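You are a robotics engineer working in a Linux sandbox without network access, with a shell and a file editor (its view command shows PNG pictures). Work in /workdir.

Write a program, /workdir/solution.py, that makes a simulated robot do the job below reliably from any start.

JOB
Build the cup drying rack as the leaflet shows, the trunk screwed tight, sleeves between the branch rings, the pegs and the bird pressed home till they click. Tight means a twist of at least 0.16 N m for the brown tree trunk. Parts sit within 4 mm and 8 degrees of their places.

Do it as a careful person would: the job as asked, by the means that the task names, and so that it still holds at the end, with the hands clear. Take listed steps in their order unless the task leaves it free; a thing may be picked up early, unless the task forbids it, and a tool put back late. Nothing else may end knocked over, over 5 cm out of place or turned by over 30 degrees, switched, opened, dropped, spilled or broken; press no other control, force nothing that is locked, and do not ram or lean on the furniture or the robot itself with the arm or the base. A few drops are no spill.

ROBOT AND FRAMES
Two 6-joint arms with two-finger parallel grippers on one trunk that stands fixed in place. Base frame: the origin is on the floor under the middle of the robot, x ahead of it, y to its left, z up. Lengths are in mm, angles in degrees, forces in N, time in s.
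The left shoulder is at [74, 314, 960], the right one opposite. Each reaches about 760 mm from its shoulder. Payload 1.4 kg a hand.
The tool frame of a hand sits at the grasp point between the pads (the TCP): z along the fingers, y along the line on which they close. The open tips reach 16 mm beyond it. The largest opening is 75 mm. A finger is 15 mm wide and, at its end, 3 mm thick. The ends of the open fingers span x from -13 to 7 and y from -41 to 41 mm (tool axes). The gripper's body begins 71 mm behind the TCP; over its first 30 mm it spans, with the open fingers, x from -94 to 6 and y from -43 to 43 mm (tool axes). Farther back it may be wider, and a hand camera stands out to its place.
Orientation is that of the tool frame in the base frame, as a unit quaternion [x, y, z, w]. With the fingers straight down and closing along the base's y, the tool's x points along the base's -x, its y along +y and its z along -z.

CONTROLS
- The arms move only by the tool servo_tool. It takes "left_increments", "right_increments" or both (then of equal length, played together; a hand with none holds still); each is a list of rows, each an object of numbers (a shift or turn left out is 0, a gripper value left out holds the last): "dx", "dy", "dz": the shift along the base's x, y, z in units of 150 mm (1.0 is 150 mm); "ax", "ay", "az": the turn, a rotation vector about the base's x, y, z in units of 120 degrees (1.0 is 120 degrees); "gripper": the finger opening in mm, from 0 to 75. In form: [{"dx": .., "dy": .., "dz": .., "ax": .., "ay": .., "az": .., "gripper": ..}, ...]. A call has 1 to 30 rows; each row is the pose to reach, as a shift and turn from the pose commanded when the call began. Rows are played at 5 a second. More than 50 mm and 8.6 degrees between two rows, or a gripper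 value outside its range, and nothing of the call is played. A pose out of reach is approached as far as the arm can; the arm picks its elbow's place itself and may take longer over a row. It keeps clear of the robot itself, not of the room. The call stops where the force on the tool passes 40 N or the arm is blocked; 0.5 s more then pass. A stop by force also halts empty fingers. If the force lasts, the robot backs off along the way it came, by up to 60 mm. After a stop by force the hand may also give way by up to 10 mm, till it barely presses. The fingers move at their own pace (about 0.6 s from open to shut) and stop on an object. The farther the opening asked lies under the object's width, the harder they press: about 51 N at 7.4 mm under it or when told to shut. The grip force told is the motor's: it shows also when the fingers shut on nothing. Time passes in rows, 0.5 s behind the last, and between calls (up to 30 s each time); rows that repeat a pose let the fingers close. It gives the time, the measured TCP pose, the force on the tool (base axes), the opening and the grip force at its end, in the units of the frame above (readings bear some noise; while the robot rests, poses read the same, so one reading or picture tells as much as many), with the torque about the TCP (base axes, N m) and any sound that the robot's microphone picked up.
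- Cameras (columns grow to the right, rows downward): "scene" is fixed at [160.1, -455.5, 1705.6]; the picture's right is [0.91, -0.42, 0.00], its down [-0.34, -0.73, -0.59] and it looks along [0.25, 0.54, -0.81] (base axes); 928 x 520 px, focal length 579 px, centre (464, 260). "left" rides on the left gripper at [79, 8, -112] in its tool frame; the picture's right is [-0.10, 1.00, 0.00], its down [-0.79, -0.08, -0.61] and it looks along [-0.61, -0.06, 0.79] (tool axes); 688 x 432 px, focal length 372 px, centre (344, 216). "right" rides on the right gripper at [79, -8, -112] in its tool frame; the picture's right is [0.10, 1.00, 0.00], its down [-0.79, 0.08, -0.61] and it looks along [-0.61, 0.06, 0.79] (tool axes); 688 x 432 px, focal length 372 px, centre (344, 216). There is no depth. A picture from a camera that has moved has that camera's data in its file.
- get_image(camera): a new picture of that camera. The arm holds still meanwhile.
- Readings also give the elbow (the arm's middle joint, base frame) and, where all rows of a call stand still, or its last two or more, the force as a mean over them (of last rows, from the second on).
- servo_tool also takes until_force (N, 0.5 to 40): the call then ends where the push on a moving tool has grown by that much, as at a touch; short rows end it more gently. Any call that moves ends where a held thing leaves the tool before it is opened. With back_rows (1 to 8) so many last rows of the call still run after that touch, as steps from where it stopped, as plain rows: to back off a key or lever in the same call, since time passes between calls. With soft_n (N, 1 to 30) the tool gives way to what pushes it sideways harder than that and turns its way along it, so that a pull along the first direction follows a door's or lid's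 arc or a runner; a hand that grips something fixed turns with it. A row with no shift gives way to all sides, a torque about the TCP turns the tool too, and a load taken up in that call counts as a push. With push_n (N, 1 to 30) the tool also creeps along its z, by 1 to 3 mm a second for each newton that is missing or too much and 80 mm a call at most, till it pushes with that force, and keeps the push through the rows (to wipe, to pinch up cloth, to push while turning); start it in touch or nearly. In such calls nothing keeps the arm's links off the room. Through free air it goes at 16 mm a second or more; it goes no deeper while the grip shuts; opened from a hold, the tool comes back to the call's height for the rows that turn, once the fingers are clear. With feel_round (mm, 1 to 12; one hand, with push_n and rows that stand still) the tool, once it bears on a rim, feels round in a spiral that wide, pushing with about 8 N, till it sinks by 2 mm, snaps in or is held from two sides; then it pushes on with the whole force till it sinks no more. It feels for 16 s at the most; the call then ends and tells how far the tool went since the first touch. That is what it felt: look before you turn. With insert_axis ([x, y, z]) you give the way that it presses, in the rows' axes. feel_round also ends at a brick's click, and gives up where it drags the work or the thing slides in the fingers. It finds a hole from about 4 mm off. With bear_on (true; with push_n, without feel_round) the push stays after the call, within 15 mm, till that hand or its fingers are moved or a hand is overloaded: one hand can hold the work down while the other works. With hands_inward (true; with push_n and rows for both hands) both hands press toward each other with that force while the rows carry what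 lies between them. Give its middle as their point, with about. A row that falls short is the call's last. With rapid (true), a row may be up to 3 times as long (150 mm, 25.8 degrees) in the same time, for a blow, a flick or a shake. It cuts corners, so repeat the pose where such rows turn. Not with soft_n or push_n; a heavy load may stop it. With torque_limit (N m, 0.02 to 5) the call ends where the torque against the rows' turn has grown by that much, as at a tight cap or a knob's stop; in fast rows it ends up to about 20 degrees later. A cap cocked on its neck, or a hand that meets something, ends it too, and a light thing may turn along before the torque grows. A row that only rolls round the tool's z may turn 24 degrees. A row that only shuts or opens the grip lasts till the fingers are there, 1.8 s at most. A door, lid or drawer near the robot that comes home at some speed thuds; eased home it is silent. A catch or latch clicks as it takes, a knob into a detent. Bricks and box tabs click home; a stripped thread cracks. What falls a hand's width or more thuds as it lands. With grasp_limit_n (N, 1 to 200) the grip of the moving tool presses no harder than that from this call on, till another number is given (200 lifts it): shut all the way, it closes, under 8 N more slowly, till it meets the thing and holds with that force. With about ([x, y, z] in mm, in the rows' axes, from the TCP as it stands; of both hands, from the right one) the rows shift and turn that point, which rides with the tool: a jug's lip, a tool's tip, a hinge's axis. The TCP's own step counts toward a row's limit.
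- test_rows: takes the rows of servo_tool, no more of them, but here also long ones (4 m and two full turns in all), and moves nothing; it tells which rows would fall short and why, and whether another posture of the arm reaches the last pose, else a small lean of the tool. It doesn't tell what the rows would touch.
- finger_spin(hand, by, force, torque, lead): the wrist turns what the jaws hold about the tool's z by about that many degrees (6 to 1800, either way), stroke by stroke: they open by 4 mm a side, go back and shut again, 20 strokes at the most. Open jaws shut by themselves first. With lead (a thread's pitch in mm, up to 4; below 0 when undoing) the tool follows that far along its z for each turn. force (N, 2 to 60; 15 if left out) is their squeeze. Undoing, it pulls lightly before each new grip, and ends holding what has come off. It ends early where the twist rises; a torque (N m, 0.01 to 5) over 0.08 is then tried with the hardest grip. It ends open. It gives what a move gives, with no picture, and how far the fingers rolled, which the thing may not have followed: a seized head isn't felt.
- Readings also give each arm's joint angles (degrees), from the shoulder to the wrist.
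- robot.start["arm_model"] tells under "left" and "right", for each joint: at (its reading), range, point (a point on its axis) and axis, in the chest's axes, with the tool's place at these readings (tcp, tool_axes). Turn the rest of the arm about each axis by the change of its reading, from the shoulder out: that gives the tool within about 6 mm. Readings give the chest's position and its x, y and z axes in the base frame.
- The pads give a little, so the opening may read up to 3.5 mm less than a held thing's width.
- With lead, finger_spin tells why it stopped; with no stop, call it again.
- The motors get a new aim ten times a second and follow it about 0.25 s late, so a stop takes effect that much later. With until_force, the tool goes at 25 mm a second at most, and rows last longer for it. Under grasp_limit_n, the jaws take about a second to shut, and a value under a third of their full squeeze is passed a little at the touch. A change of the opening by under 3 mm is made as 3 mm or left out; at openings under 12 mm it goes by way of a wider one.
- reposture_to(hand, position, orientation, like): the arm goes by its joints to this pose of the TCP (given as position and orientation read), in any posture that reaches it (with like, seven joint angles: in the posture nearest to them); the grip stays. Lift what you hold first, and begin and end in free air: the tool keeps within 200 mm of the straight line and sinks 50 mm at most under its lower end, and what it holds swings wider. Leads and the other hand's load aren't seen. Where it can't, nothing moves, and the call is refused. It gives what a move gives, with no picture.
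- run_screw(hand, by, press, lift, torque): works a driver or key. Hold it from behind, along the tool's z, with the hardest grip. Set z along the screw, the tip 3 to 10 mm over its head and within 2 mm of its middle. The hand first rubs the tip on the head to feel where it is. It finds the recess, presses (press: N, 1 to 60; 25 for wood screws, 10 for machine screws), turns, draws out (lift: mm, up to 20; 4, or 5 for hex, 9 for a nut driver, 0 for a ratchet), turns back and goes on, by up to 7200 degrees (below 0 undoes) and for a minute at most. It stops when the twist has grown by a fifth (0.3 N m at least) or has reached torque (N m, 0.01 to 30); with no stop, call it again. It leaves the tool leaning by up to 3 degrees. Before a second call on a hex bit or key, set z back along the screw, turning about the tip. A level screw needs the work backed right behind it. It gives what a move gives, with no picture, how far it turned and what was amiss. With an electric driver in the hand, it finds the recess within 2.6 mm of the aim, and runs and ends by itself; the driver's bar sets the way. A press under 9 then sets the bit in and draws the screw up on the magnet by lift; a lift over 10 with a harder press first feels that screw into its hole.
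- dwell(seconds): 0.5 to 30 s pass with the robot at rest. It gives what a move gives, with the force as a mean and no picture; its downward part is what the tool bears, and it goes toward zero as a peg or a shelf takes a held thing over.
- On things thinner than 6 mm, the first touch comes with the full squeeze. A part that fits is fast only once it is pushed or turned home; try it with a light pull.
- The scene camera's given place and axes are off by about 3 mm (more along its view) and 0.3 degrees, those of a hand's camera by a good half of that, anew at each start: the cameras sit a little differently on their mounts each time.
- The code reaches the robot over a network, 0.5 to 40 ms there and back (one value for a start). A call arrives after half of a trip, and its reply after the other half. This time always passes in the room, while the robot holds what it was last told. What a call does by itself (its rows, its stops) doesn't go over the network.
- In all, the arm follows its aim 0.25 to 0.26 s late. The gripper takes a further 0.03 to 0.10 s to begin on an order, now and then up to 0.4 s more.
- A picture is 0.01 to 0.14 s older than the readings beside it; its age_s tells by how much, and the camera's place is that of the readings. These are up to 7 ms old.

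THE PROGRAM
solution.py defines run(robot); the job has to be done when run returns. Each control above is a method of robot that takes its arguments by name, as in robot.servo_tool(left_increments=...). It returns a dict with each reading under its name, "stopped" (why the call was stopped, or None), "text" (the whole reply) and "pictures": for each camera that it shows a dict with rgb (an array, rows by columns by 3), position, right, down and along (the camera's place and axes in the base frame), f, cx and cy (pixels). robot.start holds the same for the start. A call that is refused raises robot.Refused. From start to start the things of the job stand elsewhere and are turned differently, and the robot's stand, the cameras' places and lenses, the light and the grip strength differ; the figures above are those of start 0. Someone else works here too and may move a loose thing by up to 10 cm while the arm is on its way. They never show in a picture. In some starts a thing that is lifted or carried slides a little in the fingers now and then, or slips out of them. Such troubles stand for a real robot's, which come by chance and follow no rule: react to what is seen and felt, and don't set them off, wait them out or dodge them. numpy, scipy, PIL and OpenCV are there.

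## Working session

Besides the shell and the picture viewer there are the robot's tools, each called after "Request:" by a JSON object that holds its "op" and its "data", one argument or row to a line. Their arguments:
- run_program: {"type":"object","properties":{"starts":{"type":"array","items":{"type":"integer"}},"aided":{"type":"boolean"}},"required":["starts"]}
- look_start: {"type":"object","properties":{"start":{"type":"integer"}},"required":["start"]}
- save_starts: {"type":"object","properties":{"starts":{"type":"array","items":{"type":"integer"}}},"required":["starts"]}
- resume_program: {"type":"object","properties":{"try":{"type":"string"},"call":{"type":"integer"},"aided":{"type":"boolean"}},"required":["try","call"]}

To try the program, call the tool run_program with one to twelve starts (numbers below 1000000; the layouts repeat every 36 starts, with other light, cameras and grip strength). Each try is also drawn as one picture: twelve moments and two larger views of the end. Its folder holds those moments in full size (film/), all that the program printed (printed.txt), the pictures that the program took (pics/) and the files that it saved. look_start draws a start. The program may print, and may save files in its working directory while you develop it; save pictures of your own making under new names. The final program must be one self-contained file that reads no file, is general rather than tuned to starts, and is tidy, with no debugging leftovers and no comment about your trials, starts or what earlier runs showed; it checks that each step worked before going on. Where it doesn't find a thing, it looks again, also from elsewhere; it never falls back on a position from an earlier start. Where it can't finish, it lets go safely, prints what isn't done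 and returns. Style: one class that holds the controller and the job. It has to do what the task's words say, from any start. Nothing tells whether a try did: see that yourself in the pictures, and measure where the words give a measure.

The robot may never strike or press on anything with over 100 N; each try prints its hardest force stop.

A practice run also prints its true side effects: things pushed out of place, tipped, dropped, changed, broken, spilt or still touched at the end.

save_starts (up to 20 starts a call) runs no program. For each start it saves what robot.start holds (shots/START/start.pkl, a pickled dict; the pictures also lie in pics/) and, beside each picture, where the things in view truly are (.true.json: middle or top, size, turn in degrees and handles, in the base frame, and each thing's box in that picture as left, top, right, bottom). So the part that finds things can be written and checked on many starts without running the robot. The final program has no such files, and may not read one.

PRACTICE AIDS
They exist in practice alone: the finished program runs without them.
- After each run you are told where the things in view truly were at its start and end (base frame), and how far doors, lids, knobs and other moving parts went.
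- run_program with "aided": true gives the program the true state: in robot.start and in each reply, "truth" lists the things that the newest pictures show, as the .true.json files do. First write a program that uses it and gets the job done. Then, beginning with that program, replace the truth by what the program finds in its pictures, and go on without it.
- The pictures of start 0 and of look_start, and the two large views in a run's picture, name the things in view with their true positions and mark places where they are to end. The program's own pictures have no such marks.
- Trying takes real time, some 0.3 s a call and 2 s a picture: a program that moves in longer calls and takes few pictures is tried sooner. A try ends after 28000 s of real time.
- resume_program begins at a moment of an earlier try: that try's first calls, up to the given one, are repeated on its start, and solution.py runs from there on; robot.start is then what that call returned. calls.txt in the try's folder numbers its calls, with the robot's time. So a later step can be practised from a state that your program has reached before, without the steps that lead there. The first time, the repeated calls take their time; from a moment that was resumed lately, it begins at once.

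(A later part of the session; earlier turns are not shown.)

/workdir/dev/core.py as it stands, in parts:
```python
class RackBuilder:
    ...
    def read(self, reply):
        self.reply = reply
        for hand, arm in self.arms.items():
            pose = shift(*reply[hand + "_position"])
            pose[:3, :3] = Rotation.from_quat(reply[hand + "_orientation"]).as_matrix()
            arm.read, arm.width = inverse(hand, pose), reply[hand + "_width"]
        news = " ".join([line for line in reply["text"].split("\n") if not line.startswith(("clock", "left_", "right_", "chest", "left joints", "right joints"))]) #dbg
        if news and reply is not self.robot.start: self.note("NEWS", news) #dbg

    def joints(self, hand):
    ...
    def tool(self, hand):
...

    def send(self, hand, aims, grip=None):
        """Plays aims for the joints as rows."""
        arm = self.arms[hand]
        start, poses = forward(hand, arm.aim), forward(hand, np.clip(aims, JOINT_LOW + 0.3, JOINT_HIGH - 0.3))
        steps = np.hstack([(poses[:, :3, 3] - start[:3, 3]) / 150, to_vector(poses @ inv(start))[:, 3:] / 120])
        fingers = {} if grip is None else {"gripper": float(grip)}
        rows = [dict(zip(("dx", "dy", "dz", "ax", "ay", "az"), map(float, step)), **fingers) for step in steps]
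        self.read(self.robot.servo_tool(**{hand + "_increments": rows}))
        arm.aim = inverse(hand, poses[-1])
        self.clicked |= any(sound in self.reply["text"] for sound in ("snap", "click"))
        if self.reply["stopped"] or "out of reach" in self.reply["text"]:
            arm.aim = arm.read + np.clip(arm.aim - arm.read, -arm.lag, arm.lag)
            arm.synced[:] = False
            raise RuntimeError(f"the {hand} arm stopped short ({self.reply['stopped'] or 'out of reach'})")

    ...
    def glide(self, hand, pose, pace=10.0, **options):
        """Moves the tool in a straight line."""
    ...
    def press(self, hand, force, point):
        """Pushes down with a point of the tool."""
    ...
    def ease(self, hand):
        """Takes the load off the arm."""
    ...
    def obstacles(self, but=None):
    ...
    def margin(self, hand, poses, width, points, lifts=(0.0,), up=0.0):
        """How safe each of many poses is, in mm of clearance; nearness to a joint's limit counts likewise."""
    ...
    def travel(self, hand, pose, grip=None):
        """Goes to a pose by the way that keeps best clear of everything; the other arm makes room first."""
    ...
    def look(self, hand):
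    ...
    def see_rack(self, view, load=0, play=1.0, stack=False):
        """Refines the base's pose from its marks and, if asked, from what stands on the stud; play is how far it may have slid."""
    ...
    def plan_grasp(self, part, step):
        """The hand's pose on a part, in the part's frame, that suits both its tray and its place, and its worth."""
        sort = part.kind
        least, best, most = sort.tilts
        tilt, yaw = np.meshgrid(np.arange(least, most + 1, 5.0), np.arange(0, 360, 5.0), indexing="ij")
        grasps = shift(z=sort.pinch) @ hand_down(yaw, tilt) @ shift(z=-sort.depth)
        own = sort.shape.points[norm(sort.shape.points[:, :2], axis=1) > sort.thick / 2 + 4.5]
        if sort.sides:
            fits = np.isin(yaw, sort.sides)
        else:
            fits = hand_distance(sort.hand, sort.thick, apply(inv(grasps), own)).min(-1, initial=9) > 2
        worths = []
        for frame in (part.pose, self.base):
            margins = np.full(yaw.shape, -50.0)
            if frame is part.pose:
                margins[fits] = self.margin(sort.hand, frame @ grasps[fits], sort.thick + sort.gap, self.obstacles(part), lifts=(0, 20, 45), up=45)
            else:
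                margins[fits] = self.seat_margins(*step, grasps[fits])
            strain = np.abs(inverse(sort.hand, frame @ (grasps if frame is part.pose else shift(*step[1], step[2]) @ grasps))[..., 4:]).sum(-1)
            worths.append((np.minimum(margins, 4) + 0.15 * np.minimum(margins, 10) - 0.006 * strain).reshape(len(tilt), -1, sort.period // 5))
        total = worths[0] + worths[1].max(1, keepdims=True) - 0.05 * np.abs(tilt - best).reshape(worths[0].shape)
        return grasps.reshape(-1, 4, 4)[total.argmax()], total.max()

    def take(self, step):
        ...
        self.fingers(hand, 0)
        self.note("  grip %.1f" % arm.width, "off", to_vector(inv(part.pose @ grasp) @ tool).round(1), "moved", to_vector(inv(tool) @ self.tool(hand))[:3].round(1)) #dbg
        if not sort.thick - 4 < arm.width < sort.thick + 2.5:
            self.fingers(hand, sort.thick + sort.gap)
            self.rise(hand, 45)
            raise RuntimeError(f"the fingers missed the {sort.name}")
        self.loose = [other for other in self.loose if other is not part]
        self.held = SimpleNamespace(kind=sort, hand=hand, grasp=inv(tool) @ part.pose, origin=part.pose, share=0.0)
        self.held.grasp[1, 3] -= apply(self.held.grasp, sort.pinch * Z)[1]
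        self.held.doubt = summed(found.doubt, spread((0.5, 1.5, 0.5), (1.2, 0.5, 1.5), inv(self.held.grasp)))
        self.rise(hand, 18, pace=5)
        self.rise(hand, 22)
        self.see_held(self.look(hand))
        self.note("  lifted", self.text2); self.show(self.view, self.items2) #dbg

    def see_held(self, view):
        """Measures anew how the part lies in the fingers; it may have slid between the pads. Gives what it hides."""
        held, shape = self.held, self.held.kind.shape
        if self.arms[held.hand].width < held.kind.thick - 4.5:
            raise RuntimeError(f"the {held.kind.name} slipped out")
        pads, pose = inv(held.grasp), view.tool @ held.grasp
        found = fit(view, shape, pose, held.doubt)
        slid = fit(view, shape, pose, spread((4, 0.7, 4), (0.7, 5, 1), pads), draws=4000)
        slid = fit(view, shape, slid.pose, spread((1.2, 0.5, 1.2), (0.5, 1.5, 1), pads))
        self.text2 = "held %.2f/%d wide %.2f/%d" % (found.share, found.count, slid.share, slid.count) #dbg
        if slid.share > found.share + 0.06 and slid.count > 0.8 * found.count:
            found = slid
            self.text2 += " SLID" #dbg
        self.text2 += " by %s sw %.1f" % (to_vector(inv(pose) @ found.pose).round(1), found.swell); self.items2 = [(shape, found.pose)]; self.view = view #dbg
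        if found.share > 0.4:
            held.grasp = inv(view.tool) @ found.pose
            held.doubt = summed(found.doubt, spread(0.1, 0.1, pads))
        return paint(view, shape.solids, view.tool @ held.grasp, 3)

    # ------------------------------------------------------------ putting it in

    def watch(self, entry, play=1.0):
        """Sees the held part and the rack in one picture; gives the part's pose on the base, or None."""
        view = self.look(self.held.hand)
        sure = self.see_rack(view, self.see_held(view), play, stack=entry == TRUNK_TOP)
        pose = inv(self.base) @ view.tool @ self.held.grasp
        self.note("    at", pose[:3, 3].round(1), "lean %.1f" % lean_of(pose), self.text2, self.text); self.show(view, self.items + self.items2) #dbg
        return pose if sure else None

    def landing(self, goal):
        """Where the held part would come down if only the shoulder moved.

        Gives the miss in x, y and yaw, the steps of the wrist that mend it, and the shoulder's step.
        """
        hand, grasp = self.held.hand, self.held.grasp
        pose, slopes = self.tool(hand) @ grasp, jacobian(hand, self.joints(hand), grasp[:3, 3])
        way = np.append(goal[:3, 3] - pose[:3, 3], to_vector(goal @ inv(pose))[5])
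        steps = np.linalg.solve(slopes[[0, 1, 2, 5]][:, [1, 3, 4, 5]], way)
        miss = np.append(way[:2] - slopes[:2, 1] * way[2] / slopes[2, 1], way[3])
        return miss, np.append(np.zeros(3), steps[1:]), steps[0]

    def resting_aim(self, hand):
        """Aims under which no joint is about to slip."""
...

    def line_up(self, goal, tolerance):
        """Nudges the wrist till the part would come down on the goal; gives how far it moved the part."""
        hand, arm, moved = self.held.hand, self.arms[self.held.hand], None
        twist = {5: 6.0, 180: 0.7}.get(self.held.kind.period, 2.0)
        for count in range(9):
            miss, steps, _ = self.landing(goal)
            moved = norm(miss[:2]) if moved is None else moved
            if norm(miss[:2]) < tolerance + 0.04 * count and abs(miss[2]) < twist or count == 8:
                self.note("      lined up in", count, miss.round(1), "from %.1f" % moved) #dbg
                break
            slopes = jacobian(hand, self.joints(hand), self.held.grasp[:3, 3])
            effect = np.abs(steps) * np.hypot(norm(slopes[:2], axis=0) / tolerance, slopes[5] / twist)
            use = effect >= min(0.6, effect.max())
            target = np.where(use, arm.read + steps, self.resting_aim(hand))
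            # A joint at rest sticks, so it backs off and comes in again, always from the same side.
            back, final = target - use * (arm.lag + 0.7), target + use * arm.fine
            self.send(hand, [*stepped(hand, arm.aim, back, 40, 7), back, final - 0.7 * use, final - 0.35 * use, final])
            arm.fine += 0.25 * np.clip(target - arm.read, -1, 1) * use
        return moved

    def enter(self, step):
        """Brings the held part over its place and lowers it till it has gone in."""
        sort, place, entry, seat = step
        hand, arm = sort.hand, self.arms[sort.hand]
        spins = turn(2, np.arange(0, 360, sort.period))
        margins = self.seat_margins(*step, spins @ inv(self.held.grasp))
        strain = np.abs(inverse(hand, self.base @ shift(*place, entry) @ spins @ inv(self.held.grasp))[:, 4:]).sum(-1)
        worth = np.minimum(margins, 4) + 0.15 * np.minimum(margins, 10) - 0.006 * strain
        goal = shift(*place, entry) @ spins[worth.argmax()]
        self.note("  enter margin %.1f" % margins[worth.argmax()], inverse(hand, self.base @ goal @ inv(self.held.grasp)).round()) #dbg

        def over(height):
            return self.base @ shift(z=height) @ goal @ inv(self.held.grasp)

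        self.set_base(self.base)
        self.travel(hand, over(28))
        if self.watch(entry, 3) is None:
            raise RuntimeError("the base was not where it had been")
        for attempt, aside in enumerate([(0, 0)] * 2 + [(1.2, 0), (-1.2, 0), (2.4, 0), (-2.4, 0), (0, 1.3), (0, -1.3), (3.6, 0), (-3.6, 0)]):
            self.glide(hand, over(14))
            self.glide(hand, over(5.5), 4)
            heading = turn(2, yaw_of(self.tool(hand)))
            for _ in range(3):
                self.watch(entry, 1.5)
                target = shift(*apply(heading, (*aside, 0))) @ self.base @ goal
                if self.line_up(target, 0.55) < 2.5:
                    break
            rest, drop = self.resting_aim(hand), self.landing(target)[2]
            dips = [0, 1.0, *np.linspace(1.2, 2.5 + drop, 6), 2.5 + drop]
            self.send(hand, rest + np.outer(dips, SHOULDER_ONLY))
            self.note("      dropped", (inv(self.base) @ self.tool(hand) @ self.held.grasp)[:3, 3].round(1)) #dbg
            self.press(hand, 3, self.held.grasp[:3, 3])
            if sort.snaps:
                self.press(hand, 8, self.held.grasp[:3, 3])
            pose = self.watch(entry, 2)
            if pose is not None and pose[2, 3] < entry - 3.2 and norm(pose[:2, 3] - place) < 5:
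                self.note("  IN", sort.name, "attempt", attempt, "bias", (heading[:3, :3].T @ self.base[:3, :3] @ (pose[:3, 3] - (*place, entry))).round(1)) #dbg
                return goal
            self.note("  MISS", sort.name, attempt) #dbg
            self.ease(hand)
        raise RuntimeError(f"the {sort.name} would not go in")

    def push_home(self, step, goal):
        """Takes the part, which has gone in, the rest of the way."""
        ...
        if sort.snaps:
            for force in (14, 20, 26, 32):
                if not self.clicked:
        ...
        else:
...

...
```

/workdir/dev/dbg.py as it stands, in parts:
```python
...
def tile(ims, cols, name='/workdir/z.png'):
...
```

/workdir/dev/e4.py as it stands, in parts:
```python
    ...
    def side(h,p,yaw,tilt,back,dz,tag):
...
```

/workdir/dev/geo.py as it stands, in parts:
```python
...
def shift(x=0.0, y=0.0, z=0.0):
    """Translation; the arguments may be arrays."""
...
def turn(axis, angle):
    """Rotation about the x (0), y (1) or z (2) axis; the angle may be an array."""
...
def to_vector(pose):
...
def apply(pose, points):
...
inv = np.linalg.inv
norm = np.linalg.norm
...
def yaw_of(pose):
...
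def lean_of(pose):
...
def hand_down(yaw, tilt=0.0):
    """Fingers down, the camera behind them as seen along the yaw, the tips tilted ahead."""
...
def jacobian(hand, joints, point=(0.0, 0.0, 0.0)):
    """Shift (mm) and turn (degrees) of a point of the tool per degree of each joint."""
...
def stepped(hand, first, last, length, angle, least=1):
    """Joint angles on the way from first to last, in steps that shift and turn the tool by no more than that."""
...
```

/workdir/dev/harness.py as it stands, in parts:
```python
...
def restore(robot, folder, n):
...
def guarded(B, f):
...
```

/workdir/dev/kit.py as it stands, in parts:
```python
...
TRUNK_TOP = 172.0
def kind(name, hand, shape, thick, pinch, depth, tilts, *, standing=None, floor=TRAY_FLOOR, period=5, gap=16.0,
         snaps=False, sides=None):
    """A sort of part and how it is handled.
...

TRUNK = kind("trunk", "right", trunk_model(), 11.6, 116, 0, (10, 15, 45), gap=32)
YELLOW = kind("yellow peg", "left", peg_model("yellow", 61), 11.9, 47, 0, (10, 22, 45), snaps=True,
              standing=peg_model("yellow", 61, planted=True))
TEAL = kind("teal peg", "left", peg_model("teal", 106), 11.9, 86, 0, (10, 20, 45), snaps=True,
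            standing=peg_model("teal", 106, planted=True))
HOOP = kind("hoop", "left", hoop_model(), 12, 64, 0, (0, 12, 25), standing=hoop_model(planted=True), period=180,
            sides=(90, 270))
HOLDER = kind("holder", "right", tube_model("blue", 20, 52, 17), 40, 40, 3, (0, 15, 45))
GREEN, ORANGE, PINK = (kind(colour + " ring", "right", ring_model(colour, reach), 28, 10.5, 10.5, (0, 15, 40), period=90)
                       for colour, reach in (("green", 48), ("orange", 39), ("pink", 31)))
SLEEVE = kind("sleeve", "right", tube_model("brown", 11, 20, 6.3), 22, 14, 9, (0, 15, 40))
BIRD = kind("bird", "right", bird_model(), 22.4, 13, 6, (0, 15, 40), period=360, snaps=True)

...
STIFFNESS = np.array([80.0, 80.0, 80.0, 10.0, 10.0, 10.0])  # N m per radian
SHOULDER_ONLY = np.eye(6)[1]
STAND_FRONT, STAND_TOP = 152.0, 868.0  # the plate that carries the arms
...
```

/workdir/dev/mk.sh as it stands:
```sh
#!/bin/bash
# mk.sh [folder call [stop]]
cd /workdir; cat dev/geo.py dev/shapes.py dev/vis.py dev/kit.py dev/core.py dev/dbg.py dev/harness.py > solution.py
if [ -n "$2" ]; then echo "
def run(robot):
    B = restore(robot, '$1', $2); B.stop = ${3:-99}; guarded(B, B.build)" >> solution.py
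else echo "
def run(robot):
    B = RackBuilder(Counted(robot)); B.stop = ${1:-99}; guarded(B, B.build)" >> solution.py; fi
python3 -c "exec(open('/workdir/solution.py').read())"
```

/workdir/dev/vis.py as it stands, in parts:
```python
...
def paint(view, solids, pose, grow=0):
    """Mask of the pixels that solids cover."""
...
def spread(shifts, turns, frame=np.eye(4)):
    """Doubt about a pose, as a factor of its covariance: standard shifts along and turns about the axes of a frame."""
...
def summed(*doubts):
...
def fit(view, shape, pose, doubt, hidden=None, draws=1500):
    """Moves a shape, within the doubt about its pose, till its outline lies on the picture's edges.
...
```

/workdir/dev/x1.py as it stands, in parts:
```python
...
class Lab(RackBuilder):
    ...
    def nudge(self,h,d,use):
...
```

```bash
cd /workdir; python3 - <<'EOF'
s=open('dev/core.py').read()
s=s.replace("""        grasps = shift(z=sort.pinch) @ hand_down(yaw, tilt) @ shift(z=-sort.depth)
""","""        pinch = np.clip(IN_SIGHT / np.sin(np.radians(tilt + 0.1)), *sort.pinch)
        grasps = shift(z=pinch) @ hand_down(yaw, tilt) @ shift(z=-sort.depth)
""")
s=s.replace("self.held.grasp[1, 3] -= apply(self.held.grasp, sort.pinch * Z)[1]","self.held.grasp[1, 3] -= apply(self.held.grasp, grasp[2, 3] * Z)[1]")
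s=s.replace("""        self.travel(hand, over(28))
""","""        # From a little behind, the camera sees more of the base.
        behind = apply(turn(2, yaw_of(over(0))), np.outer((40, 20, 0), X))
        firsts = shift(*behind.T) @ over(28)
        load = apply(firsts @ self.held.grasp, sort.shape.points[::4])
        gaps = cKDTree(np.vstack([self.obstacles(), np.zeros(3)])).query(load)[0].min(1)
        gaps = np.minimum(gaps - 5, self.margin(hand, firsts, sort.thick, self.obstacles()))
        self.travel(hand, firsts[np.argmax(np.append(gaps[:-1], 9) > 8) if entry < TRUNK_TOP else -1])
""")
s=s.replace("""                self.press(hand, 8, self.held.grasp[:3, 3])""","""                self.press(hand, 10, self.held.grasp[:3, 3])""")
s=s.replace("for force in (14, 20, 26, 32):","for force in (18, 24, 30):")
open('dev/core.py','w').write(s)
s=open('dev/kit.py').read()
s=s.replace("11.6, 116, 0, (10, 15, 45)","11.6, (112, 112), 0, (5, 10, 45)").replace("11.9, 47, 0","11.9, (47, 47), 0").replace("11.9, 86, 0","11.9, (58, 86), 0").replace("12, 64, 0","12, (64, 64), 0").replace("40, 40, 3","40, (40, 40), 3").replace("28, 10.5, 10.5","28, (10.5, 10.5), 10.5").replace("22, 14, 9","22, (14, 14), 9").replace("22.4, 13, 6","22.4, (13, 13), 6")
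s=s.replace("SHOULDER_ONLY =","IN_SIGHT = 33.0  # how far the tilt may swing a part's foot towards the camera before it leaves the picture\nSHOULDER_ONLY =")
open('dev/kit.py','w').write(s)
EOF
dev/mk.sh 027_start16 260
```

```text
(no output)
```

Request:
{"op": "resume_program", "data": {
  "try": "027_start16",
  "call": 260
}}

```text
start 16: the program ran to its end; ended at 664 s after 58 calls; force stops 0; side effects: dryer tall is still touched; picture: runs/028_start16/film.png
truly, at the start (base frame, mm): green rack base middle [416.0, -79.0, 763.0], turned -146.0 degrees; white plate hoop middle [351.0, 257.0, 784.0], turned -90.0 degrees; white plate hoop middle [350.0, 217.0, 784.0], turned -90.0 degrees; white plate hoop middle [350.0, 177.0, 784.0], turned -90.0 degrees; white plate hoop middle [350.0, 137.0, 784.0], turned -90.0 degrees; blue spoon holder middle [319.0, -300.0, 775.0], turned 90.0 degrees; large green branch ring middle [528.0, -326.0, 762.0], turned 171.0 degrees; brown trunk sleeve middle [366.0, -405.0, 759.0], turned 90.0 degrees; medium orange branch ring middle [412.0, -310.0, 762.0], turned 90.0 degrees; brown trunk sleeve middle [366.0, -460.0, 759.0], turned 90.0 degrees; small pink branch ring middle [436.0, -430.0, 762.0], turned 90.0 degrees; short yellow peg middle [471.0, 272.0, 780.0], turned 90.0 degrees; short yellow peg middle [470.0, 222.0, 780.0], turned 90.0 degrees; short yellow peg middle [470.0, 172.0, 780.0], turned 90.0 degrees; short yellow peg middle [470.0, 122.0, 780.0], turned 90.0 degrees; tall teal peg middle [521.0, 272.0, 803.0], turned 90.0 degrees
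truly, at the end (base frame, mm): green rack base middle [406.0, -79.0, 763.0], turned 35.0 degrees; white plate hoop middle [351.0, 259.0, 784.0], turned -90.0 degrees; white plate hoop middle [351.0, 219.0, 784.0], turned -90.0 degrees; white plate hoop middle [351.0, 179.0, 784.0], turned -90.0 degrees; white plate hoop middle [351.0, 139.0, 784.0], turned -90.0 degrees; blue spoon holder middle [319.0, -300.0, 775.0], turned 90.0 degrees; large green branch ring middle [528.0, -326.0, 762.0], turned 171.0 degrees; brown trunk sleeve middle [366.0, -405.0, 759.0], turned 90.0 degrees; medium orange branch ring middle [412.0, -310.0, 762.0], turned 90.0 degrees; brown trunk sleeve middle [366.0, -460.0, 759.0], turned 90.0 degrees; small pink branch ring middle [436.0, -430.0, 762.0], turned 90.0 degrees; short yellow peg middle [475.0, -55.0, 784.0], turned 50.0 degrees; short yellow peg middle [452.0, -22.0, 785.0], turned 30.0 degrees; short yellow peg middle [498.0, -88.0, 784.0], turned 71.0 degrees; tall teal peg middle [533.0, -63.0, 807.0], turned 60.0 degrees; tall teal peg middle [521.0, 224.0, 803.0], turned 90.0 degrees
CRASH 318 RuntimeError('the left arm stopped short (stopped in row 7 (left hand): the arm was blocked; the commanded pose is now the measured one)')
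seated 5 calls 318 real 197
```

```bash
cd /workdir; cut -c1-175 runs/028_start16/log.txt | head -40; tail -5 runs/028_start16/calls.txt; python3 - <<'EOF'
exec(open('/workdir/dev/M.py').read())
fs=sorted(glob.glob('runs/028_start16/o*.jpg')); print(fs)
tile([cv2.imread(f) for f in [fs[2],fs[3],fs[-3],fs[-1]]],2)
EOF
```

```text
 260 CHECKPOINT step 5 t=117
 260 take teal peg [519. 258. 749.] worth 10.2 tilt 35 [ -5.  32. 110.   3.  -0.  -0.]
 262   seen 0.94/179 [4.8 4.7 0.5 0.8 0.1 0. ]
 265   grip 10.2 off [-3.4 -0.9 -0.4  0.  -0.3  0.1] moved [-0.2  0.1  0.1]
 268   lifted held 1.00/97 wide 0.99/95 by [-0.   0.3 -0.3  0.4  0.3 -0.1] sw -0.3
 268   enter margin 12.3 [-39.  60.  54.  30.  -1.  -2.]
 270     at [ 98.5 -20.8  24. ] lean 0.4 held 0.95/92 wide 0.89/93 by [ 0.3 -0.1 -0.1 -0.1 -0.3 -0. ] sw -0.4 base 0.97/92 by [-1.5 -0.7  2.  -0.5  0.  -0.2]
 273     at [111.1 -60.4   5.1] lean 0.1 held 0.95/91 wide 0.88/91 by [ 0.2 -0.  -0.2 -0.  -0.1 -0.1] sw -0.4 base 1.00/62 by [-0.3 -1.1  0.1  0.1 -0.  -0. ]
 281       lined up in 8 [-0.3 -0.2 -0.1] from 1.8
 282       dropped [112.1 -59.1   0.3]
 285     at [110.4 -61.   -1.6] lean 1.3 held 0.86/82 wide 0.81/84 by [ 0.1 -0.2 -0.1 -0.1  0.1 -0. ] sw -0.4 base 0.91/59 by [ 1.4  4.3 -1.   0.3 -0.  -0.1]
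 285   MISS teal peg 0
 290     at [111.8 -63.8   7.3] lean 0.4 held 0.95/90 wide 0.89/92 by [ 0.1 -0.  -0.2 -0.   0.  -0.1] sw -0.3 base 0.23/14 by [ 0. -0.  0. -0. -0.  0.]
 292       lined up in 2 [-0.1 -0.5 -0. ] from 1.8
 293       dropped [112.7 -59.7   0.4]
 296     at [112.8 -57.4  -1.2] lean 0.9 held 0.87/83 wide 0.78/82 by [ 0.1 -0.1 -0.2 -0.  -0.  -0.1] sw -0.4 base 0.96/68 by [-0.6 -1.4 -0.9  0.2 -0.   0.3]
 296   MISS teal peg 1
 300     at [111.5 -54.8   3.8] lean 0.3 held 0.92/89 wide 0.87/91 by [ 0.1 -0.1 -0.2 -0.1  0.  -0.1] sw -0.3 base 0.87/58 by [-0.9 -4.   1.2 -0.2 -0.  -0.1]
 304       lined up in 4 [ 0.4 -0.4  0.2] from 5.3
 305     at [110.5 -61.6   8.4] lean 1.2 held 0.96/93 wide 0.90/94 by [ 0.2  0.  -0.1  0.  -0.1 -0.1] sw -0.3 base 0.94/58 by [ 1.6 -0.3  0.6 -0.1 -0.1  0.3]
 313       lined up in 8 [-0.3 -0.6  0. ] from 1.9
 314       dropped [112.4 -58.4   0.5]
 317     at [112.3 -61.1  -7.4] lean 1.0 held 0.79/77 wide 0.79/78 by [ 0.2 -0.3  0.  -0.2 -0.  -0.1] sw -0.4 base 0.92/61 by [-1.1  4.9 -1.4  0.2 -0.  -0.2]
 317   IN teal peg attempt 2 bias [-1.2  0.1 -7.4]
 318 NEWS heard: snap stops so far: 1 stopped in row 7 (left hand): the arm was blocked; the commanded pose is now the measured one
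 318 CRASH n guarded
    try: f()
         ~^^
  File "solution.py", line 1323, in build
    self.install(LEAFLET[len(self.seated)])
    ~~~~~~~~~~~~^^^^^^^^^^^^^^^^^^^^^^^^^^^
  File "solution.py", line 1297, in install
    self.push_home(step, goal)
    ~~~~~~~~~~~~~~^^^^^^^^^^^^
  File "solution.py", line 1216, in push_home
    self.press(hand, force, grasp[:3, 3])
    ~~~~~~~~~~^^^^^^^^^^^^^^^^^^^^^^^^^^^
  File "solution.py", line 695, in press
    self.send(hand, np.vstack([stepped(hand, arm.aim, aim, 14, 2.5, least=3), aim, aim]))
    ~~~~~~~~~^^^^^^^^^^^^^^^^^^^^^^^^^^^^^^^^^^^^^^^^^^^^^^^^^^^^^^^^^^^^^^^^^^^^^^^^^^^^
314 657.4 s servo_tool
315 659.0 s servo_tool
316 660.9 s servo_tool
317 661.0 s get_image
318 663.6 s servo_tool
['runs/028_start16/o0262.jpg', 'runs/028_start16/o0268.jpg', 'runs/028_start16/o0270.jpg', 'runs/028_start16/o0273.jpg', 'runs/028_start16/o0285.jpg', 'runs/028_start16/o0290.jpg', 'runs/028_start16/o0296.jpg', 'runs/028_start16/o0300.jpg', 'runs/028_start16/o0305.jpg', 'runs/028_start16/o0317.jpg']
```

View /workdir/z.png

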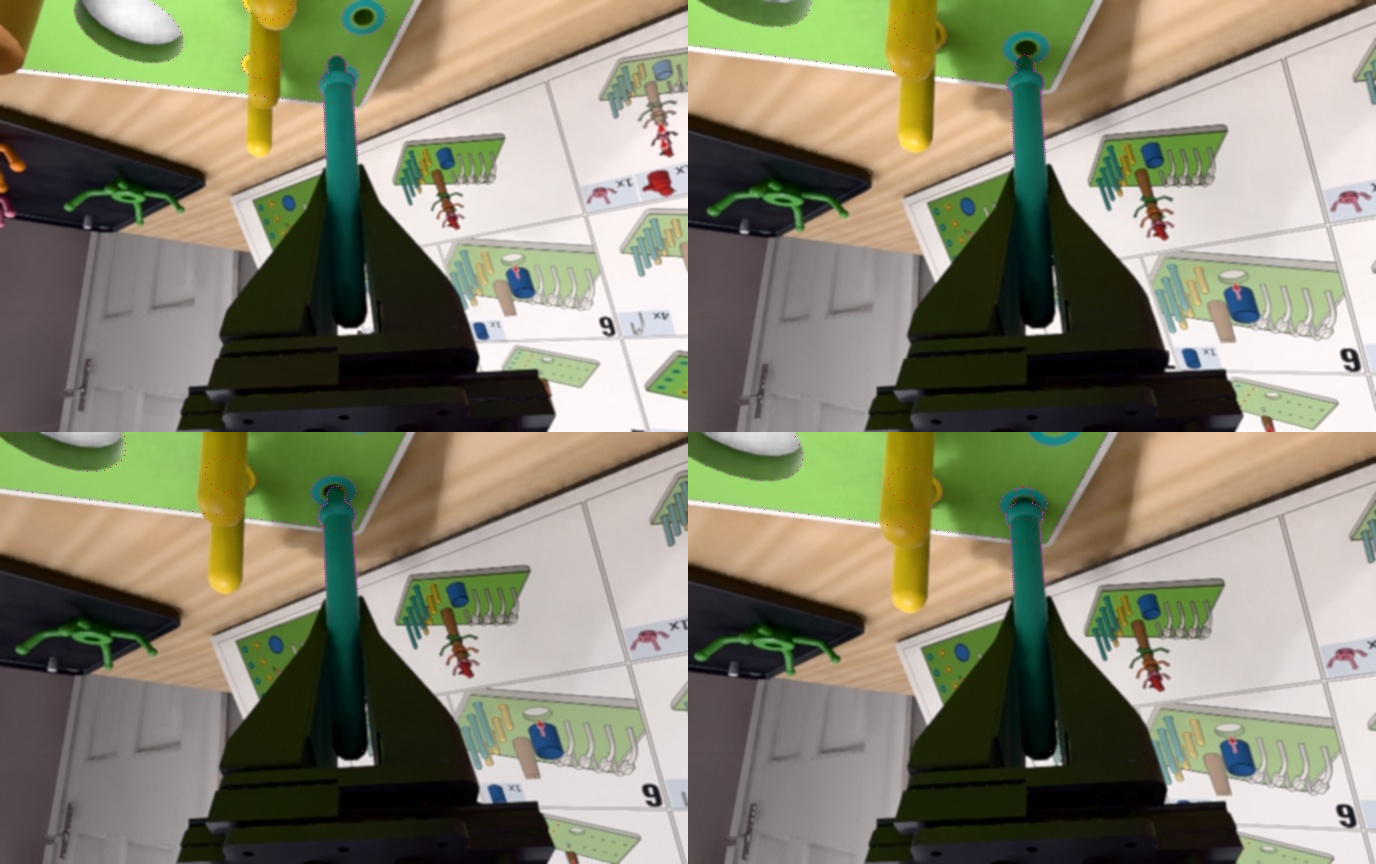

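```bash
cd /workdir; python3 - <<'EOF'
s=open('dev/core.py').read()
def rep(a,b):
    global s
    assert s.count(a)==1,(s.count(a),a)
    s=s.replace(a,b)
def between(a,b,new):
    global s
    i=s.index(a); j=s.index(b,i); s=s[:i]+new+s[j:]
rep('''    def send(self, hand, aims, grip=None):
        """Plays aims for the joints as rows."""''','''    def send(self, hand, aims, grip=None, pressing=False):
        """Plays aims for the joints as rows; a stop is a fault unless the hand is meant to press."""''')
rep('''            arm.aim = arm.read + np.clip(arm.aim - arm.read, -arm.lag, arm.lag)
            arm.synced[:] = False
            raise RuntimeError(f"the {hand} arm stopped short ({self.reply['stopped'] or 'out of reach'})")''','''            self.note("STOP lead", (arm.aim - arm.read).round(1), self.reply[hand + "_ft_force"]) #dbg
            arm.aim = arm.read + np.clip(arm.aim - arm.read, -arm.lag, arm.lag) * (not self.reply["stopped"])
            arm.synced[:] = False
            if not pressing:
                raise RuntimeError(f"the {hand} arm stopped short ({self.reply['stopped'] or 'out of reach'})")''')
rep("14, 2.5, least=3), aim, aim]))","14, 2.5, least=3), aim, aim]), pressing=True)")
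rep('''        self.held.doubt = summed(found.doubt, spread((0.5, 1.5, 0.5), (1.2, 0.5, 1.5), inv(self.held.grasp)))
''','''        self.held.doubt = summed(found.doubt, spread((0.5, 1.5, 0.5), (1.2, 0.5, 1.5), inv(self.held.grasp)))
        self.held.prior = self.held.grasp
''')
between('''        pads, pose = inv(held.grasp), view.tool @ held.grasp''','''    # ------------------------------------------------------------ putting it in''','''        pads, pose = inv(held.prior), view.tool @ held.prior
        found, play = fit(view, shape, pose, held.doubt), spread((1.2, 0.5, 1.2), (0.5, 1.5, 1), pads)
        slid = fit(view, shape, pose, spread((4, 0.7, 4), (0.7, 5, 1), pads), draws=4000)
        slid = fit(view, shape, slid.pose, play)
        self.text2 = "held %.2f/%d wide %.2f/%d" % (found.share, found.count, slid.share, slid.count) #dbg
        if slid.share > found.share + 0.12 and slid.count > found.count:
            found, held.prior, held.doubt = slid, inv(view.tool) @ slid.pose, play
            self.text2 += " SLID" #dbg
        self.text2 += " by %s sw %.1f" % (to_vector(inv(view.tool @ held.grasp) @ found.pose).round(1), found.swell); self.items2 = [(shape, found.pose)]; self.view = view #dbg
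        if found.share > 0.4:
            held.grasp = inv(view.tool) @ found.pose
        return paint(view, shape.solids, view.tool @ held.grasp, 3)

    def set_depth(self, above):
        """Moves the held part's estimate along the camera's ray, as it seemed that far above what it rests on."""
        held = self.held
        ray = held.grasp[:3, 3] - self.arms[held.hand].mount[:3, 3]
        fall = -(inv(self.base) @ self.tool(held.hand))[2, :3] @ ray
        held.grasp = held.prior = shift(*ray * np.clip(above, -3, 3) / fall) @ held.grasp
        held.doubt = spread(0.15, (0.3, 0.3, 0.6))

''')
between('''    def watch(self''','''    def landing(''','''    def watch(self, entry, play=1.0):
        """Sees the held part and the rack in one picture; gives the part's pose on the base, or None."""
        view = self.look(self.held.hand)
        load, stack = self.see_held(view), entry == TRUNK_TOP
        sure = self.see_rack(view, load, play, stack) or self.see_rack(view, load, 6, stack)
        pose = inv(self.base) @ view.tool @ self.held.grasp
        self.note("    at", pose[:3, 3].round(1), "lean %.1f" % lean_of(pose), self.text2, self.text); self.show(view, self.items + self.items2) #dbg
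        return pose if sure else None

''')
between('''    def line_up(''','''    def enter(''','''    def nudge(self, hand, steps, use):
        """Turns some joints a little. A joint sticks and has play, so it backs off and comes in, always from one side."""
        arm = self.arms[hand]
        target = np.where(use, arm.read + steps, self.resting_aim(hand))
        back, final = target - use * (arm.lag + 0.7), target + use * arm.fine
        self.send(hand, [*stepped(hand, arm.aim, back, 40, 7), back, final - 0.7 * use, final - 0.35 * use, final])
        arm.fine += 0.25 * np.clip(target - arm.read, -1, 1) * use
        self.trace.append((np.where(use, arm.read - target, np.nan)[3:]).round(2).tolist()) #dbg

    def line_up(self, goal, tolerance):
        """Nudges the wrist till the part would come down on the goal; gives how far it moved the part."""
        hand, moved = self.held.hand, None
        twist = {5: 6.0, 180: 0.7}.get(self.held.kind.period, 2.0)
        self.trace = [] #dbg
        for count in range(9):
            miss, steps, _ = self.landing(goal)
            moved = norm(miss[:2]) if moved is None else moved
            if norm(miss[:2]) < tolerance + 0.04 * count and abs(miss[2]) < twist or count == 8:
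                self.note("      lined up in", count, miss.round(1), "from %.1f" % moved, self.trace) #dbg
                break
            slopes = jacobian(hand, self.joints(hand), self.held.grasp[:3, 3])
            effect = np.abs(steps) * np.hypot(norm(slopes[:2], axis=0) / tolerance, slopes[5] / twist)
            self.nudge(hand, steps, effect >= min(0.6, effect.max()))
        return moved

''')
between('''        for attempt, aside in enumerate(''','''    def push_home(''','''        for attempt, aside in enumerate([(0, 0)] * 4 + [(1.3, 0), (-1.3, 0), (0, 1.3), (0, -1.3), (2.6, 0), (-2.6, 0)]):
            self.glide(hand, over(15))
            self.glide(hand, over(8), 4)
            aside = shift(*apply(turn(2, yaw_of(self.tool(hand))), (*aside, 0)))
            self.trace = [] #dbg
            self.nudge(hand, self.landing(aside @ self.base @ goal)[1], np.arange(6) > 2)
            for _ in range(3):
                if self.watch(entry, 1.5) is None:
                    raise RuntimeError("the base was lost from sight")
                if self.line_up(aside @ self.base @ goal, 0.55) < 3:
                    break
            rest, drop = self.resting_aim(hand), self.landing(aside @ self.base @ goal)[2]
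            dips = [0, 1.0, *np.linspace(1.2, 2.5 + drop, 6), 2.5 + drop]
            self.send(hand, rest + np.outer(dips, SHOULDER_ONLY))
            self.note("      dropped", (inv(self.base) @ self.tool(hand) @ self.held.grasp)[:3, 3].round(1)) #dbg
            for force in (3, 10) if sort.snaps else (3,):
                self.press(hand, force, self.held.grasp[:3, 3])
            unloaded = self.base
            pose = self.watch(entry, 3)
            if self.clicked or pose is not None and pose[2, 3] < entry - 3 and norm(pose[:2, 3] - place) < 5:
                self.note("  IN", sort.name, "attempt", attempt, "bias", (turn(2, yaw_of(self.base) - yaw_of(self.tool(hand)))[:3, :3] @ (pose[:3, 3] - (*place, entry))).round(1)) #dbg
                return goal
            self.note("  MISS", sort.name, attempt) #dbg
            if pose is not None:
                self.set_depth(pose[2, 3] - entry)
            self.base, self.base_doubt = unloaded, None
            self.ease(hand)
        raise RuntimeError(f"the {sort.name} would not go in")

''')
open('dev/core.py','w').write(s)
EOF
dev/mk.sh 027_start16 260
```

```text
(no output)
```

Request:
{"op": "resume_program", "data": {
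  "try": "027_start16",
  "call": 260
}}

```text
start 16: the program ran to its end; ended at 796 s after 147 calls; force stops 0; side effects: dryer hoop is still touched; picture: runs/029_start16/film.png
truly, at the start (base frame, mm): green rack base middle [416.0, -79.0, 763.0], turned -146.0 degrees; white plate hoop middle [351.0, 257.0, 784.0], turned -90.0 degrees; white plate hoop middle [350.0, 217.0, 784.0], turned -90.0 degrees; white plate hoop middle [350.0, 177.0, 784.0], turned -90.0 degrees; white plate hoop middle [350.0, 137.0, 784.0], turned -90.0 degrees; blue spoon holder middle [319.0, -300.0, 775.0], turned 90.0 degrees; large green branch ring middle [528.0, -326.0, 762.0], turned 171.0 degrees; brown trunk sleeve middle [366.0, -405.0, 759.0], turned 90.0 degrees; medium orange branch ring middle [412.0, -310.0, 762.0], turned 90.0 degrees; brown trunk sleeve middle [366.0, -460.0, 759.0], turned 90.0 degrees; small pink branch ring middle [436.0, -430.0, 762.0], turned 90.0 degrees; short yellow peg middle [471.0, 272.0, 780.0], turned 90.0 degrees; short yellow peg middle [470.0, 222.0, 780.0], turned 90.0 degrees; short yellow peg middle [470.0, 172.0, 780.0], turned 90.0 degrees; short yellow peg middle [470.0, 122.0, 780.0], turned 90.0 degrees; tall teal peg middle [521.0, 272.0, 803.0], turned 90.0 degrees
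truly, at the end (base frame, mm): green rack base middle [406.0, -79.0, 763.0], turned 35.0 degrees; white plate hoop middle [353.0, 259.0, 832.0], turned -90.0 degrees; white plate hoop middle [351.0, 219.0, 784.0], turned -90.0 degrees; white plate hoop middle [351.0, 179.0, 784.0], turned -90.0 degrees; white plate hoop middle [351.0, 139.0, 784.0], turned -90.0 degrees; blue spoon holder middle [319.0, -300.0, 775.0], turned 90.0 degrees; large green branch ring middle [528.0, -326.0, 762.0], turned 171.0 degrees; brown trunk sleeve middle [366.0, -405.0, 759.0], turned 90.0 degrees; medium orange branch ring middle [412.0, -310.0, 762.0], turned 90.0 degrees; brown trunk sleeve middle [366.0, -460.0, 759.0], turned 90.0 degrees; small pink branch ring middle [436.0, -430.0, 762.0], turned 90.0 degrees; short yellow peg middle [475.0, -55.0, 784.0], turned 50.0 degrees; short yellow peg middle [452.0, -22.0, 785.0], turned 30.0 degrees; short yellow peg middle [429.0, 10.0, 784.0], turned 63.0 degrees; short yellow peg middle [498.0, -88.0, 784.0], turned 71.0 degrees; tall teal peg middle [533.0, -64.0, 807.0], turned 55.0 degrees
CRASH 407 RuntimeError("a pose is out of the left arm's reach")
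seated 9 calls 407 real 202
```

```bash
cd /workdir; cut -c1-200 runs/029_start16/log.txt | head -75
```

```text
 260 CHECKPOINT step 5 t=0
 260 take teal peg [519. 258. 749.] worth 10.2 tilt 35 [ -5.  32. 110.   3.  -0.  -0.]
 262   seen 0.92/174 [4.4 4.9 0.2 0.7 0.  0. ]
 265   grip 10.6 off [-2.1  0.3 -0.1 -0.2 -0.1 -0.1] moved [0.1 0.1 0.1]
 268   lifted held 1.00/91 wide 1.00/90 by [ 0.8 -0.6  0.3 -0.5 -0.5  0. ] sw -0.3
 268   enter margin 11.4 [-39.  61.  52.  32.   1.   2.]
 270     at [101.6 -18.1  23.7] lean 1.1 held 0.93/85 wide 0.93/90 by [-0.1 -0.1  0.  -0.1  0.1 -0. ] sw -0.3 base 0.93/100 by [-2.4 -0.4  2.  -0.6  0.2 -0.7]
 274     at [113.9 -62.4  10.1] lean 0.6 held 0.98/89 wide 0.98/90 by [ 0.   0.3 -0.1  0.3 -0.  -0. ] sw -0.5 base 0.99/70 by [ 0.7 -1.4  0.6  0.  -0.1  0.3]
 277       lined up in 3 [-0.3 -0.6  0. ] from 1.2 [[0.24, 0.12, nan], [0.48, -0.12, 0.08], [0.21, -0.14, nan]]
 278       dropped [113.2 -60.5  -0.3]
 281     at [111.9 -63.7  -1.8] lean 1.0 held 0.96/86 wide 0.95/87 by [-0.2  0.1 -0.   0.1  0.4 -0.1] sw -0.5 base 0.75/52 by [ 1.3  5.7 -1.   0.2  0.  -0.2]
 281   MISS teal peg 0
 286     at [115.1 -66.    9.9] lean 1.7 held 1.00/91 wide 1.00/90 by [ 0.   0.1 -0.   0.  -0.1 -0. ] sw -0.7 base 1.00/63 by [ 0.2 -0.1  1.1  0.4 -0.1  0.1]
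 294       lined up in 8 [-2.9  1.6  0.1] from 3.7 [[-0.03, -0.11, 0.17], [0.33, -0.27, nan], [0.65, -0.04, 0.18], [0.29, 0.0, nan], [-0.17, -0.11, nan], [-0.17, -0.13, nan], [-0.22, nan, nan], [0.51,
 295     at [114.5 -70.4  22.4] lean 2.0 held 0.99/90 wide 1.00/90 by [ 0.   0.   0.   0.1 -0.   0. ] sw -0.6 base 1.00/40 by [ 0.5  0.4 -0.1 -0.   0.   0.5]
 299       lined up in 4 [-0.  -0.  -0.2] from 4.2 [[0.44, -0.0, -0.16], [-0.06, 0.17, nan], [-0.7, nan, nan], [0.16, nan, nan]]
 300     at [113.7 -66.   23.3] lean 1.3 held 0.99/90 wide 1.00/90 by [-0. -0. -0.  0. -0. -0.] sw -0.6 base 1.00/44 by [ 0.5 -0.2 -0.1 -0.   0.  -0.1]
 300       lined up in 0 [ 0.5 -0.2 -0.3] from 0.5 []
 301       dropped [111.1 -57.   -0. ]
 304     at [111.7 -59.1  -5.7] lean 2.4 held 0.75/68 wide 0.80/73 by [-0.  -0.1 -0.  -0.2  0.1 -0. ] sw -0.7 base 0.80/59 by [-0.5  3.8 -2.1  0.2 -0.2 -0. ]
 304   IN teal peg attempt 1 bias [ 1.   0.1 -5.7]
 305 NEWS heard: snap stops so far: 1 stopped in row 7 (left hand): the arm was blocked; the commanded pose is now the measured one
 305 STOP lead [ 0.1  8.9  3.7 10.1 -0.5  0.2] [-1.2, 1.1, 3.9]
 305     pressed 18 [110.7 -60.6  -8. ]
 306 NEWS stops so far: 1
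 307 NEWS stops so far: 1
 308   CHECK teal peg 0.73/147 [-0.2 -0.2  1.3] lean 0.6 yaw 0.3 click True base 0.24/16 by [0. 0. 0. 0. 0. 0.]
 308 CHECKPOINT step 6 t=64
 308 take teal peg [518. 211. 749.] worth 10.6 tilt 25 [-11.  37.  93.  26.  -1.  -1.]
 308 route 3 gap 6 13
 309 NEWS stops so far: 1
 310   seen 0.97/147 [ 5.7  2.  -0.1  0.8 -0.1 -0. ]
 311 NEWS stops so far: 1
 312 NEWS stops so far: 1
 313 NEWS stops so far: 1
 313   grip 10.6 off [-2.  -0.3 -2.1  0.1 -0.2  0.1] moved [-0.4  0.1  0.3]
 314 NEWS stops so far: 1
 315 NEWS stops so far: 1
 316   lifted held 0.92/108 wide 0.93/111 by [-0.5 -0.1 -0.2  0.   0.1  0.2] sw -0.4
 316   enter margin 9.2 [-38.  59.  49.  47.  -1.  -1.]
 317 NEWS stops so far: 1
 318     at [97.7 17.2 27.3] lean 0.3 held 0.92/108 wide 0.95/111 by [ 0.1 -0.1  0.2  0.  -0.2 -0.1] sw -0.0 base 0.98/116 by [-1.1 -2.1  0.6 -0.5  0.1 -0.3]
 319 NEWS stops so far: 1
 320 NEWS stops so far: 1
 321 NEWS stops so far: 1
 322     at [111.2 -23.9  10.3] lean 1.1 held 0.91/108 wide 0.94/110 by [-0.1  0.   0.   0.   0.1 -0. ] sw -0.0 base 0.92/89 by [ 2.8 -1.   0.6 -0.1 -0.   0.1]
 323 NEWS stops so far: 1
 324 NEWS stops so far: 1
 325 NEWS stops so far: 1
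 326 NEWS stops so far: 1
 327 NEWS stops so far: 1
 328 NEWS stops so far: 1
 329 NEWS stops so far: 1
 329       lined up in 7 [ 0.1 -0.2 -0.1] from 2.0 [[nan, 0.14, -0.03], [0.07, 0.1, nan], [nan, 0.07, nan], [-0.63, nan, nan], [-0.75, -0.01, nan], [-0.37, nan, nan], [0.02, -0.04, nan]]
 330 NEWS stops so far: 1
 330       dropped [111.4 -18.8  -1.3]
 331 NEWS stops so far: 1
 332 NEWS stops so far: 1
 333     at [111.7 -20.   -5.7] lean 0.5 held 0.74/86 wide 0.78/94 by [ 0.4 -0.1 -0.   0.  -0.  -0. ] sw -0.1 base 0.96/96 by [-0.   3.4 -1.6  0.2 -0.1 -0.3]
 333   IN teal peg attempt 0 bias [ 0.1  0.3 -5.7]
 334 NEWS heard: snap stops so far: 1
 334     pressed 18 [110.4 -17.  -13.6]
 335 NEWS stops so far: 1
 336 NEWS stops so far: 1
 337 NEWS stops so far: 1
 338   CHECK teal peg 0.92/147 [ 0.  -0.1  2.4] lean 0.8 yaw 0.5 click True base 0.82/59 by [ 1.  -5.7  0.7 -0.1 -0.   0.3]
 338 CHECKPOINT step 7 t=106
 338 take teal peg [511. 110. 749.] worth 11.0 tilt 20 [-23.  45.  75.  40.   1.   2.]
 339 NEWS stops so far: 1
 340   seen 0.96/131 [ 8.2  0.2  0.3  0.5  0.  -0. ]
 341 NEWS stops so far: 1
 342 NEWS stops so far: 1
 343 NEWS stops so far: 1
 343   grip 10.6 off [ 1.5 -0.5  1.1  0.1  0.3 -0.1] moved [-0.7  0.3  0.3]
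 344 NEWS stops so far: 1
```

```bash
cd /workdir; sed -i 's/"left joints", "right joints"))\]) #dbg/"left joints", "right joints", "stops so far"))]) #dbg/' dev/core.py; grep -v "NEWS stops" runs/029_start16/log.txt | cut -c1-220 | awk '$1>=344' | head -40; cat > dev/ex.sh <<'EOF'
#!/bin/bash
# ex.sh file folder call : experiment on a restored state
cd /workdir; cat dev/geo.py dev/shapes.py dev/vis.py dev/kit.py dev/core.py dev/dbg.py dev/harness.py $1 > solution.py
echo "
def run(robot):
    B = restore(robot, '$2', $3); guarded(B, lambda: exp(B))" >> solution.py
python3 -c "exec(open('/workdir/solution.py').read())"
EOF
chmod +x dev/ex.sh; cat > dev/f1.py <<'EOF'

def exp(B):
    h='left'; arm=B.arms[h]
    B.travel(h, shift(530,-50,900)@hand_down(-39,35))
    B.note('joints',arm.read.round(1),'lag',arm.lag.round(2),'fine',arm.fine.round(2))
    for j in (3,):
        e=np.eye(6)[j]; a0=arm.read.copy(); B.send(h,[a0]*3); r0=arm.read.copy(); out=[]
        for d in [*np.arange(0.8,3.3,.3),*np.arange(1.0,-2.6,-.3)]:
            B.send(h,[a0+d*e]); out.append((round(d,1),round((arm.read-r0)[j],2)))
        B.note('stair',j,[(float(a),float(b)) for a,b in out],(arm.read-r0).round(2))
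    e=np.eye(6)[3]
    for name,bk,prof in (('old',1.95,[-.7,-.35,0]),('deep',3.2,[-.7,-.35,0]),('deep ramp',3.2,[-2.4,-1.6,-1,-.5,0]),('deep step',3.2,[0,0])):
        out=[]; r0=arm.read.copy()
        for st in (.5,.5,-.3,-.8,.2,0,.8,-.4):
            t=arm.read+st*e; back=t-bk*e-(max(st,0)*e if bk>2 else 0); fin=t+1.25*e
            B.send(h,[back,back,*[fin+p*e for p in prof]]); out.append(round(float((arm.read-t)[3]),2))
        B.note(name,out,(arm.read-r0).round(2))
EOF
dev/ex.sh dev/f1.py 027_start16 260
```

```text
 346   lifted held 0.95/101 wide 0.92/99 by [-0.5  0.3  0.1  0.2  0.1 -0.2] sw -0.5
 346   enter margin 10.1 [-36.  54.  55.  50.   0.   0.]
 348     at [101.5  52.5  27.9] lean 0.4 held 0.92/98 wide 0.93/100 by [ 0.2 -0.6 -0.2 -0.2 -0.1 -0. ] sw 0.1 base 0.97/144 by [-2.8  3.3  1.3 -0.2 -0.1 -0.1]
 352     at [113.8  19.5  10.5] lean 0.3 held 0.97/102 wide 0.95/102 by [ 0.1 -0.  -0.   0.  -0.  -0. ] sw 0.1 base 1.00/97 by [-0.   0.4 -0.3 -0.1  0.  -0.2]
 357       lined up in 5 [-0.3 -0.4 -0. ] from 3.1 [[0.37, 0.07, 0.05], [0.5, 0.05, nan], [0.66, 0.06, nan], [0.3, 0.08, nan], [-0.09, nan, nan]]
 358     at [111.8  16.2  11.6] lean 1.1 held 0.96/102 wide 0.96/105 by [-0.2  0.   0.  -0.   0.1 -0. ] sw 0.1 base 1.00/113 by [ 2.1  0.  -0.2  0.  -0.   0.1]
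 360       lined up in 2 [ 0.1  0.4 -0.2] from 1.7 [[-0.27, 0.12, nan], [0.18, 0.07, nan]]
 361       dropped [110.7  21.1  -2.1]
 364     at [111.8  18.6  -6.4] lean 1.0 held 0.85/92 wide 0.83/92 by [ 0.8 -0.4 -0.1 -0.1 -0.3  0.2] sw 0.1 base 0.91/97 by [-0.7  2.5 -1.8  0.2 -0.1  0.2]
 364   IN teal peg attempt 0 bias [-1.3  0.7 -6.4]
 365 NEWS heard: snap stops so far: 1
 365     pressed 18 [111.6  20.9 -13.6]
 369   CHECK teal peg 0.82/114 [ 0.1 -0.1  1.6] lean 0.7 yaw -0.0 click True base 0.98/85 by [ 0.8 -4.   1.3 -0.3  0.1 -0.5]
 369 CHECKPOINT step 8 t=147
 369 take teal peg [515. 162. 749.] worth 11.0 tilt 20 [-17.  42.  81.  37.  -1.  -2.]
 371   seen 0.95/128 [ 6.1  1.2  0.1  0.8 -0.2  0. ]
 374   grip 10.6 off [ 0.5 -0.2  0.3  0.1 -0.1 -0.1] moved [-0.7 -0.4  0.8]
 377   lifted held 0.93/104 wide 0.96/107 by [-0.4 -0.4  0.7 -0.2  0.1  0.1] sw -0.5
 377   enter margin 10.0 [-35.  44.  74.  42.   1.   2.]
 379     at [105.1  94.3  29.8] lean 0.5 held 0.97/107 wide 0.95/106 by [ 0.2 -0.5 -0.3 -0.2 -0.1 -0.3] sw 0.1 base 0.95/167 by [-2.5  2.2  0.8 -0.1 -0.2  0.4]
 383     at [115.2  57.    8.9] lean 0.7 held 0.94/102 wide 0.94/103 by [-0.   0.3  0.   0.3 -0.   0. ] sw 0.1 base 0.99/113 by [-1.   0.  -0.6  0.   0.1 -0.3]
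 390       lined up in 7 [-0.3 -0.3 -0.2] from 1.9 [[-0.02, -0.39, nan], [0.21, -0.2, -0.39], [0.01, -0.34, -0.15], [0.12, -0.29, nan], [0.08, -0.15, nan], [0.45, 0.23, nan], [-0.03, 0.1, nan]]
 391       dropped [112.8  61.1  -1.9]
 394     at [112.   59.5  -5.6] lean 0.7 held 0.80/86 wide 0.84/88 by [ 0.9  0.2 -0.1  0.2 -0.3  0.1] sw 0.2 base 0.99/134 by [ 0.9  1.7 -2.3  0.4 -0.1  0.2]
 394   IN teal peg attempt 0 bias [-0.5  0.2 -5.6]
 395 NEWS heard: snap stops so far: 1
 395     pressed 18 [110.9  61.4 -12.4]
 399   CHECK teal peg 0.91/127 [ 0.3  0.5 -1. ] lean 1.5 yaw 0.2 click True base 0.93/100 by [ 0.7 -3.6  1.8 -0.3  0.1 -0.2]
 399 CHECKPOINT step 9 t=193
 399 take hoop [351. 253. 749.] worth 7.0 tilt 10 [ -9.  17. 125.  28.  -1.  -6.]
 401   seen 0.89/200 [ 2.7  1.3 -0.4  0.4 -1.1  1.2]
 404   grip 11.2 off [-0.5  0.3 -0.6  0.1  0.1  0.1] moved [0.  0.1 0.1]
 407   lifted held 0.76/144 wide 0.71/134 by [-0.7 -1.2 -2.1 -0.1  0.6 -0.2] sw -0.7
 407   enter margin 0.5 [-53.  67.  33.  70.   0.   4.]
 407 CRASH Traceback (most recent call last):
  File "solution.py", line 1404, in guarded
    try: f()
         ~^^
  File "solution.py", line 1344, in build
    self.install(LEAFLET[len(self.seated)])
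```

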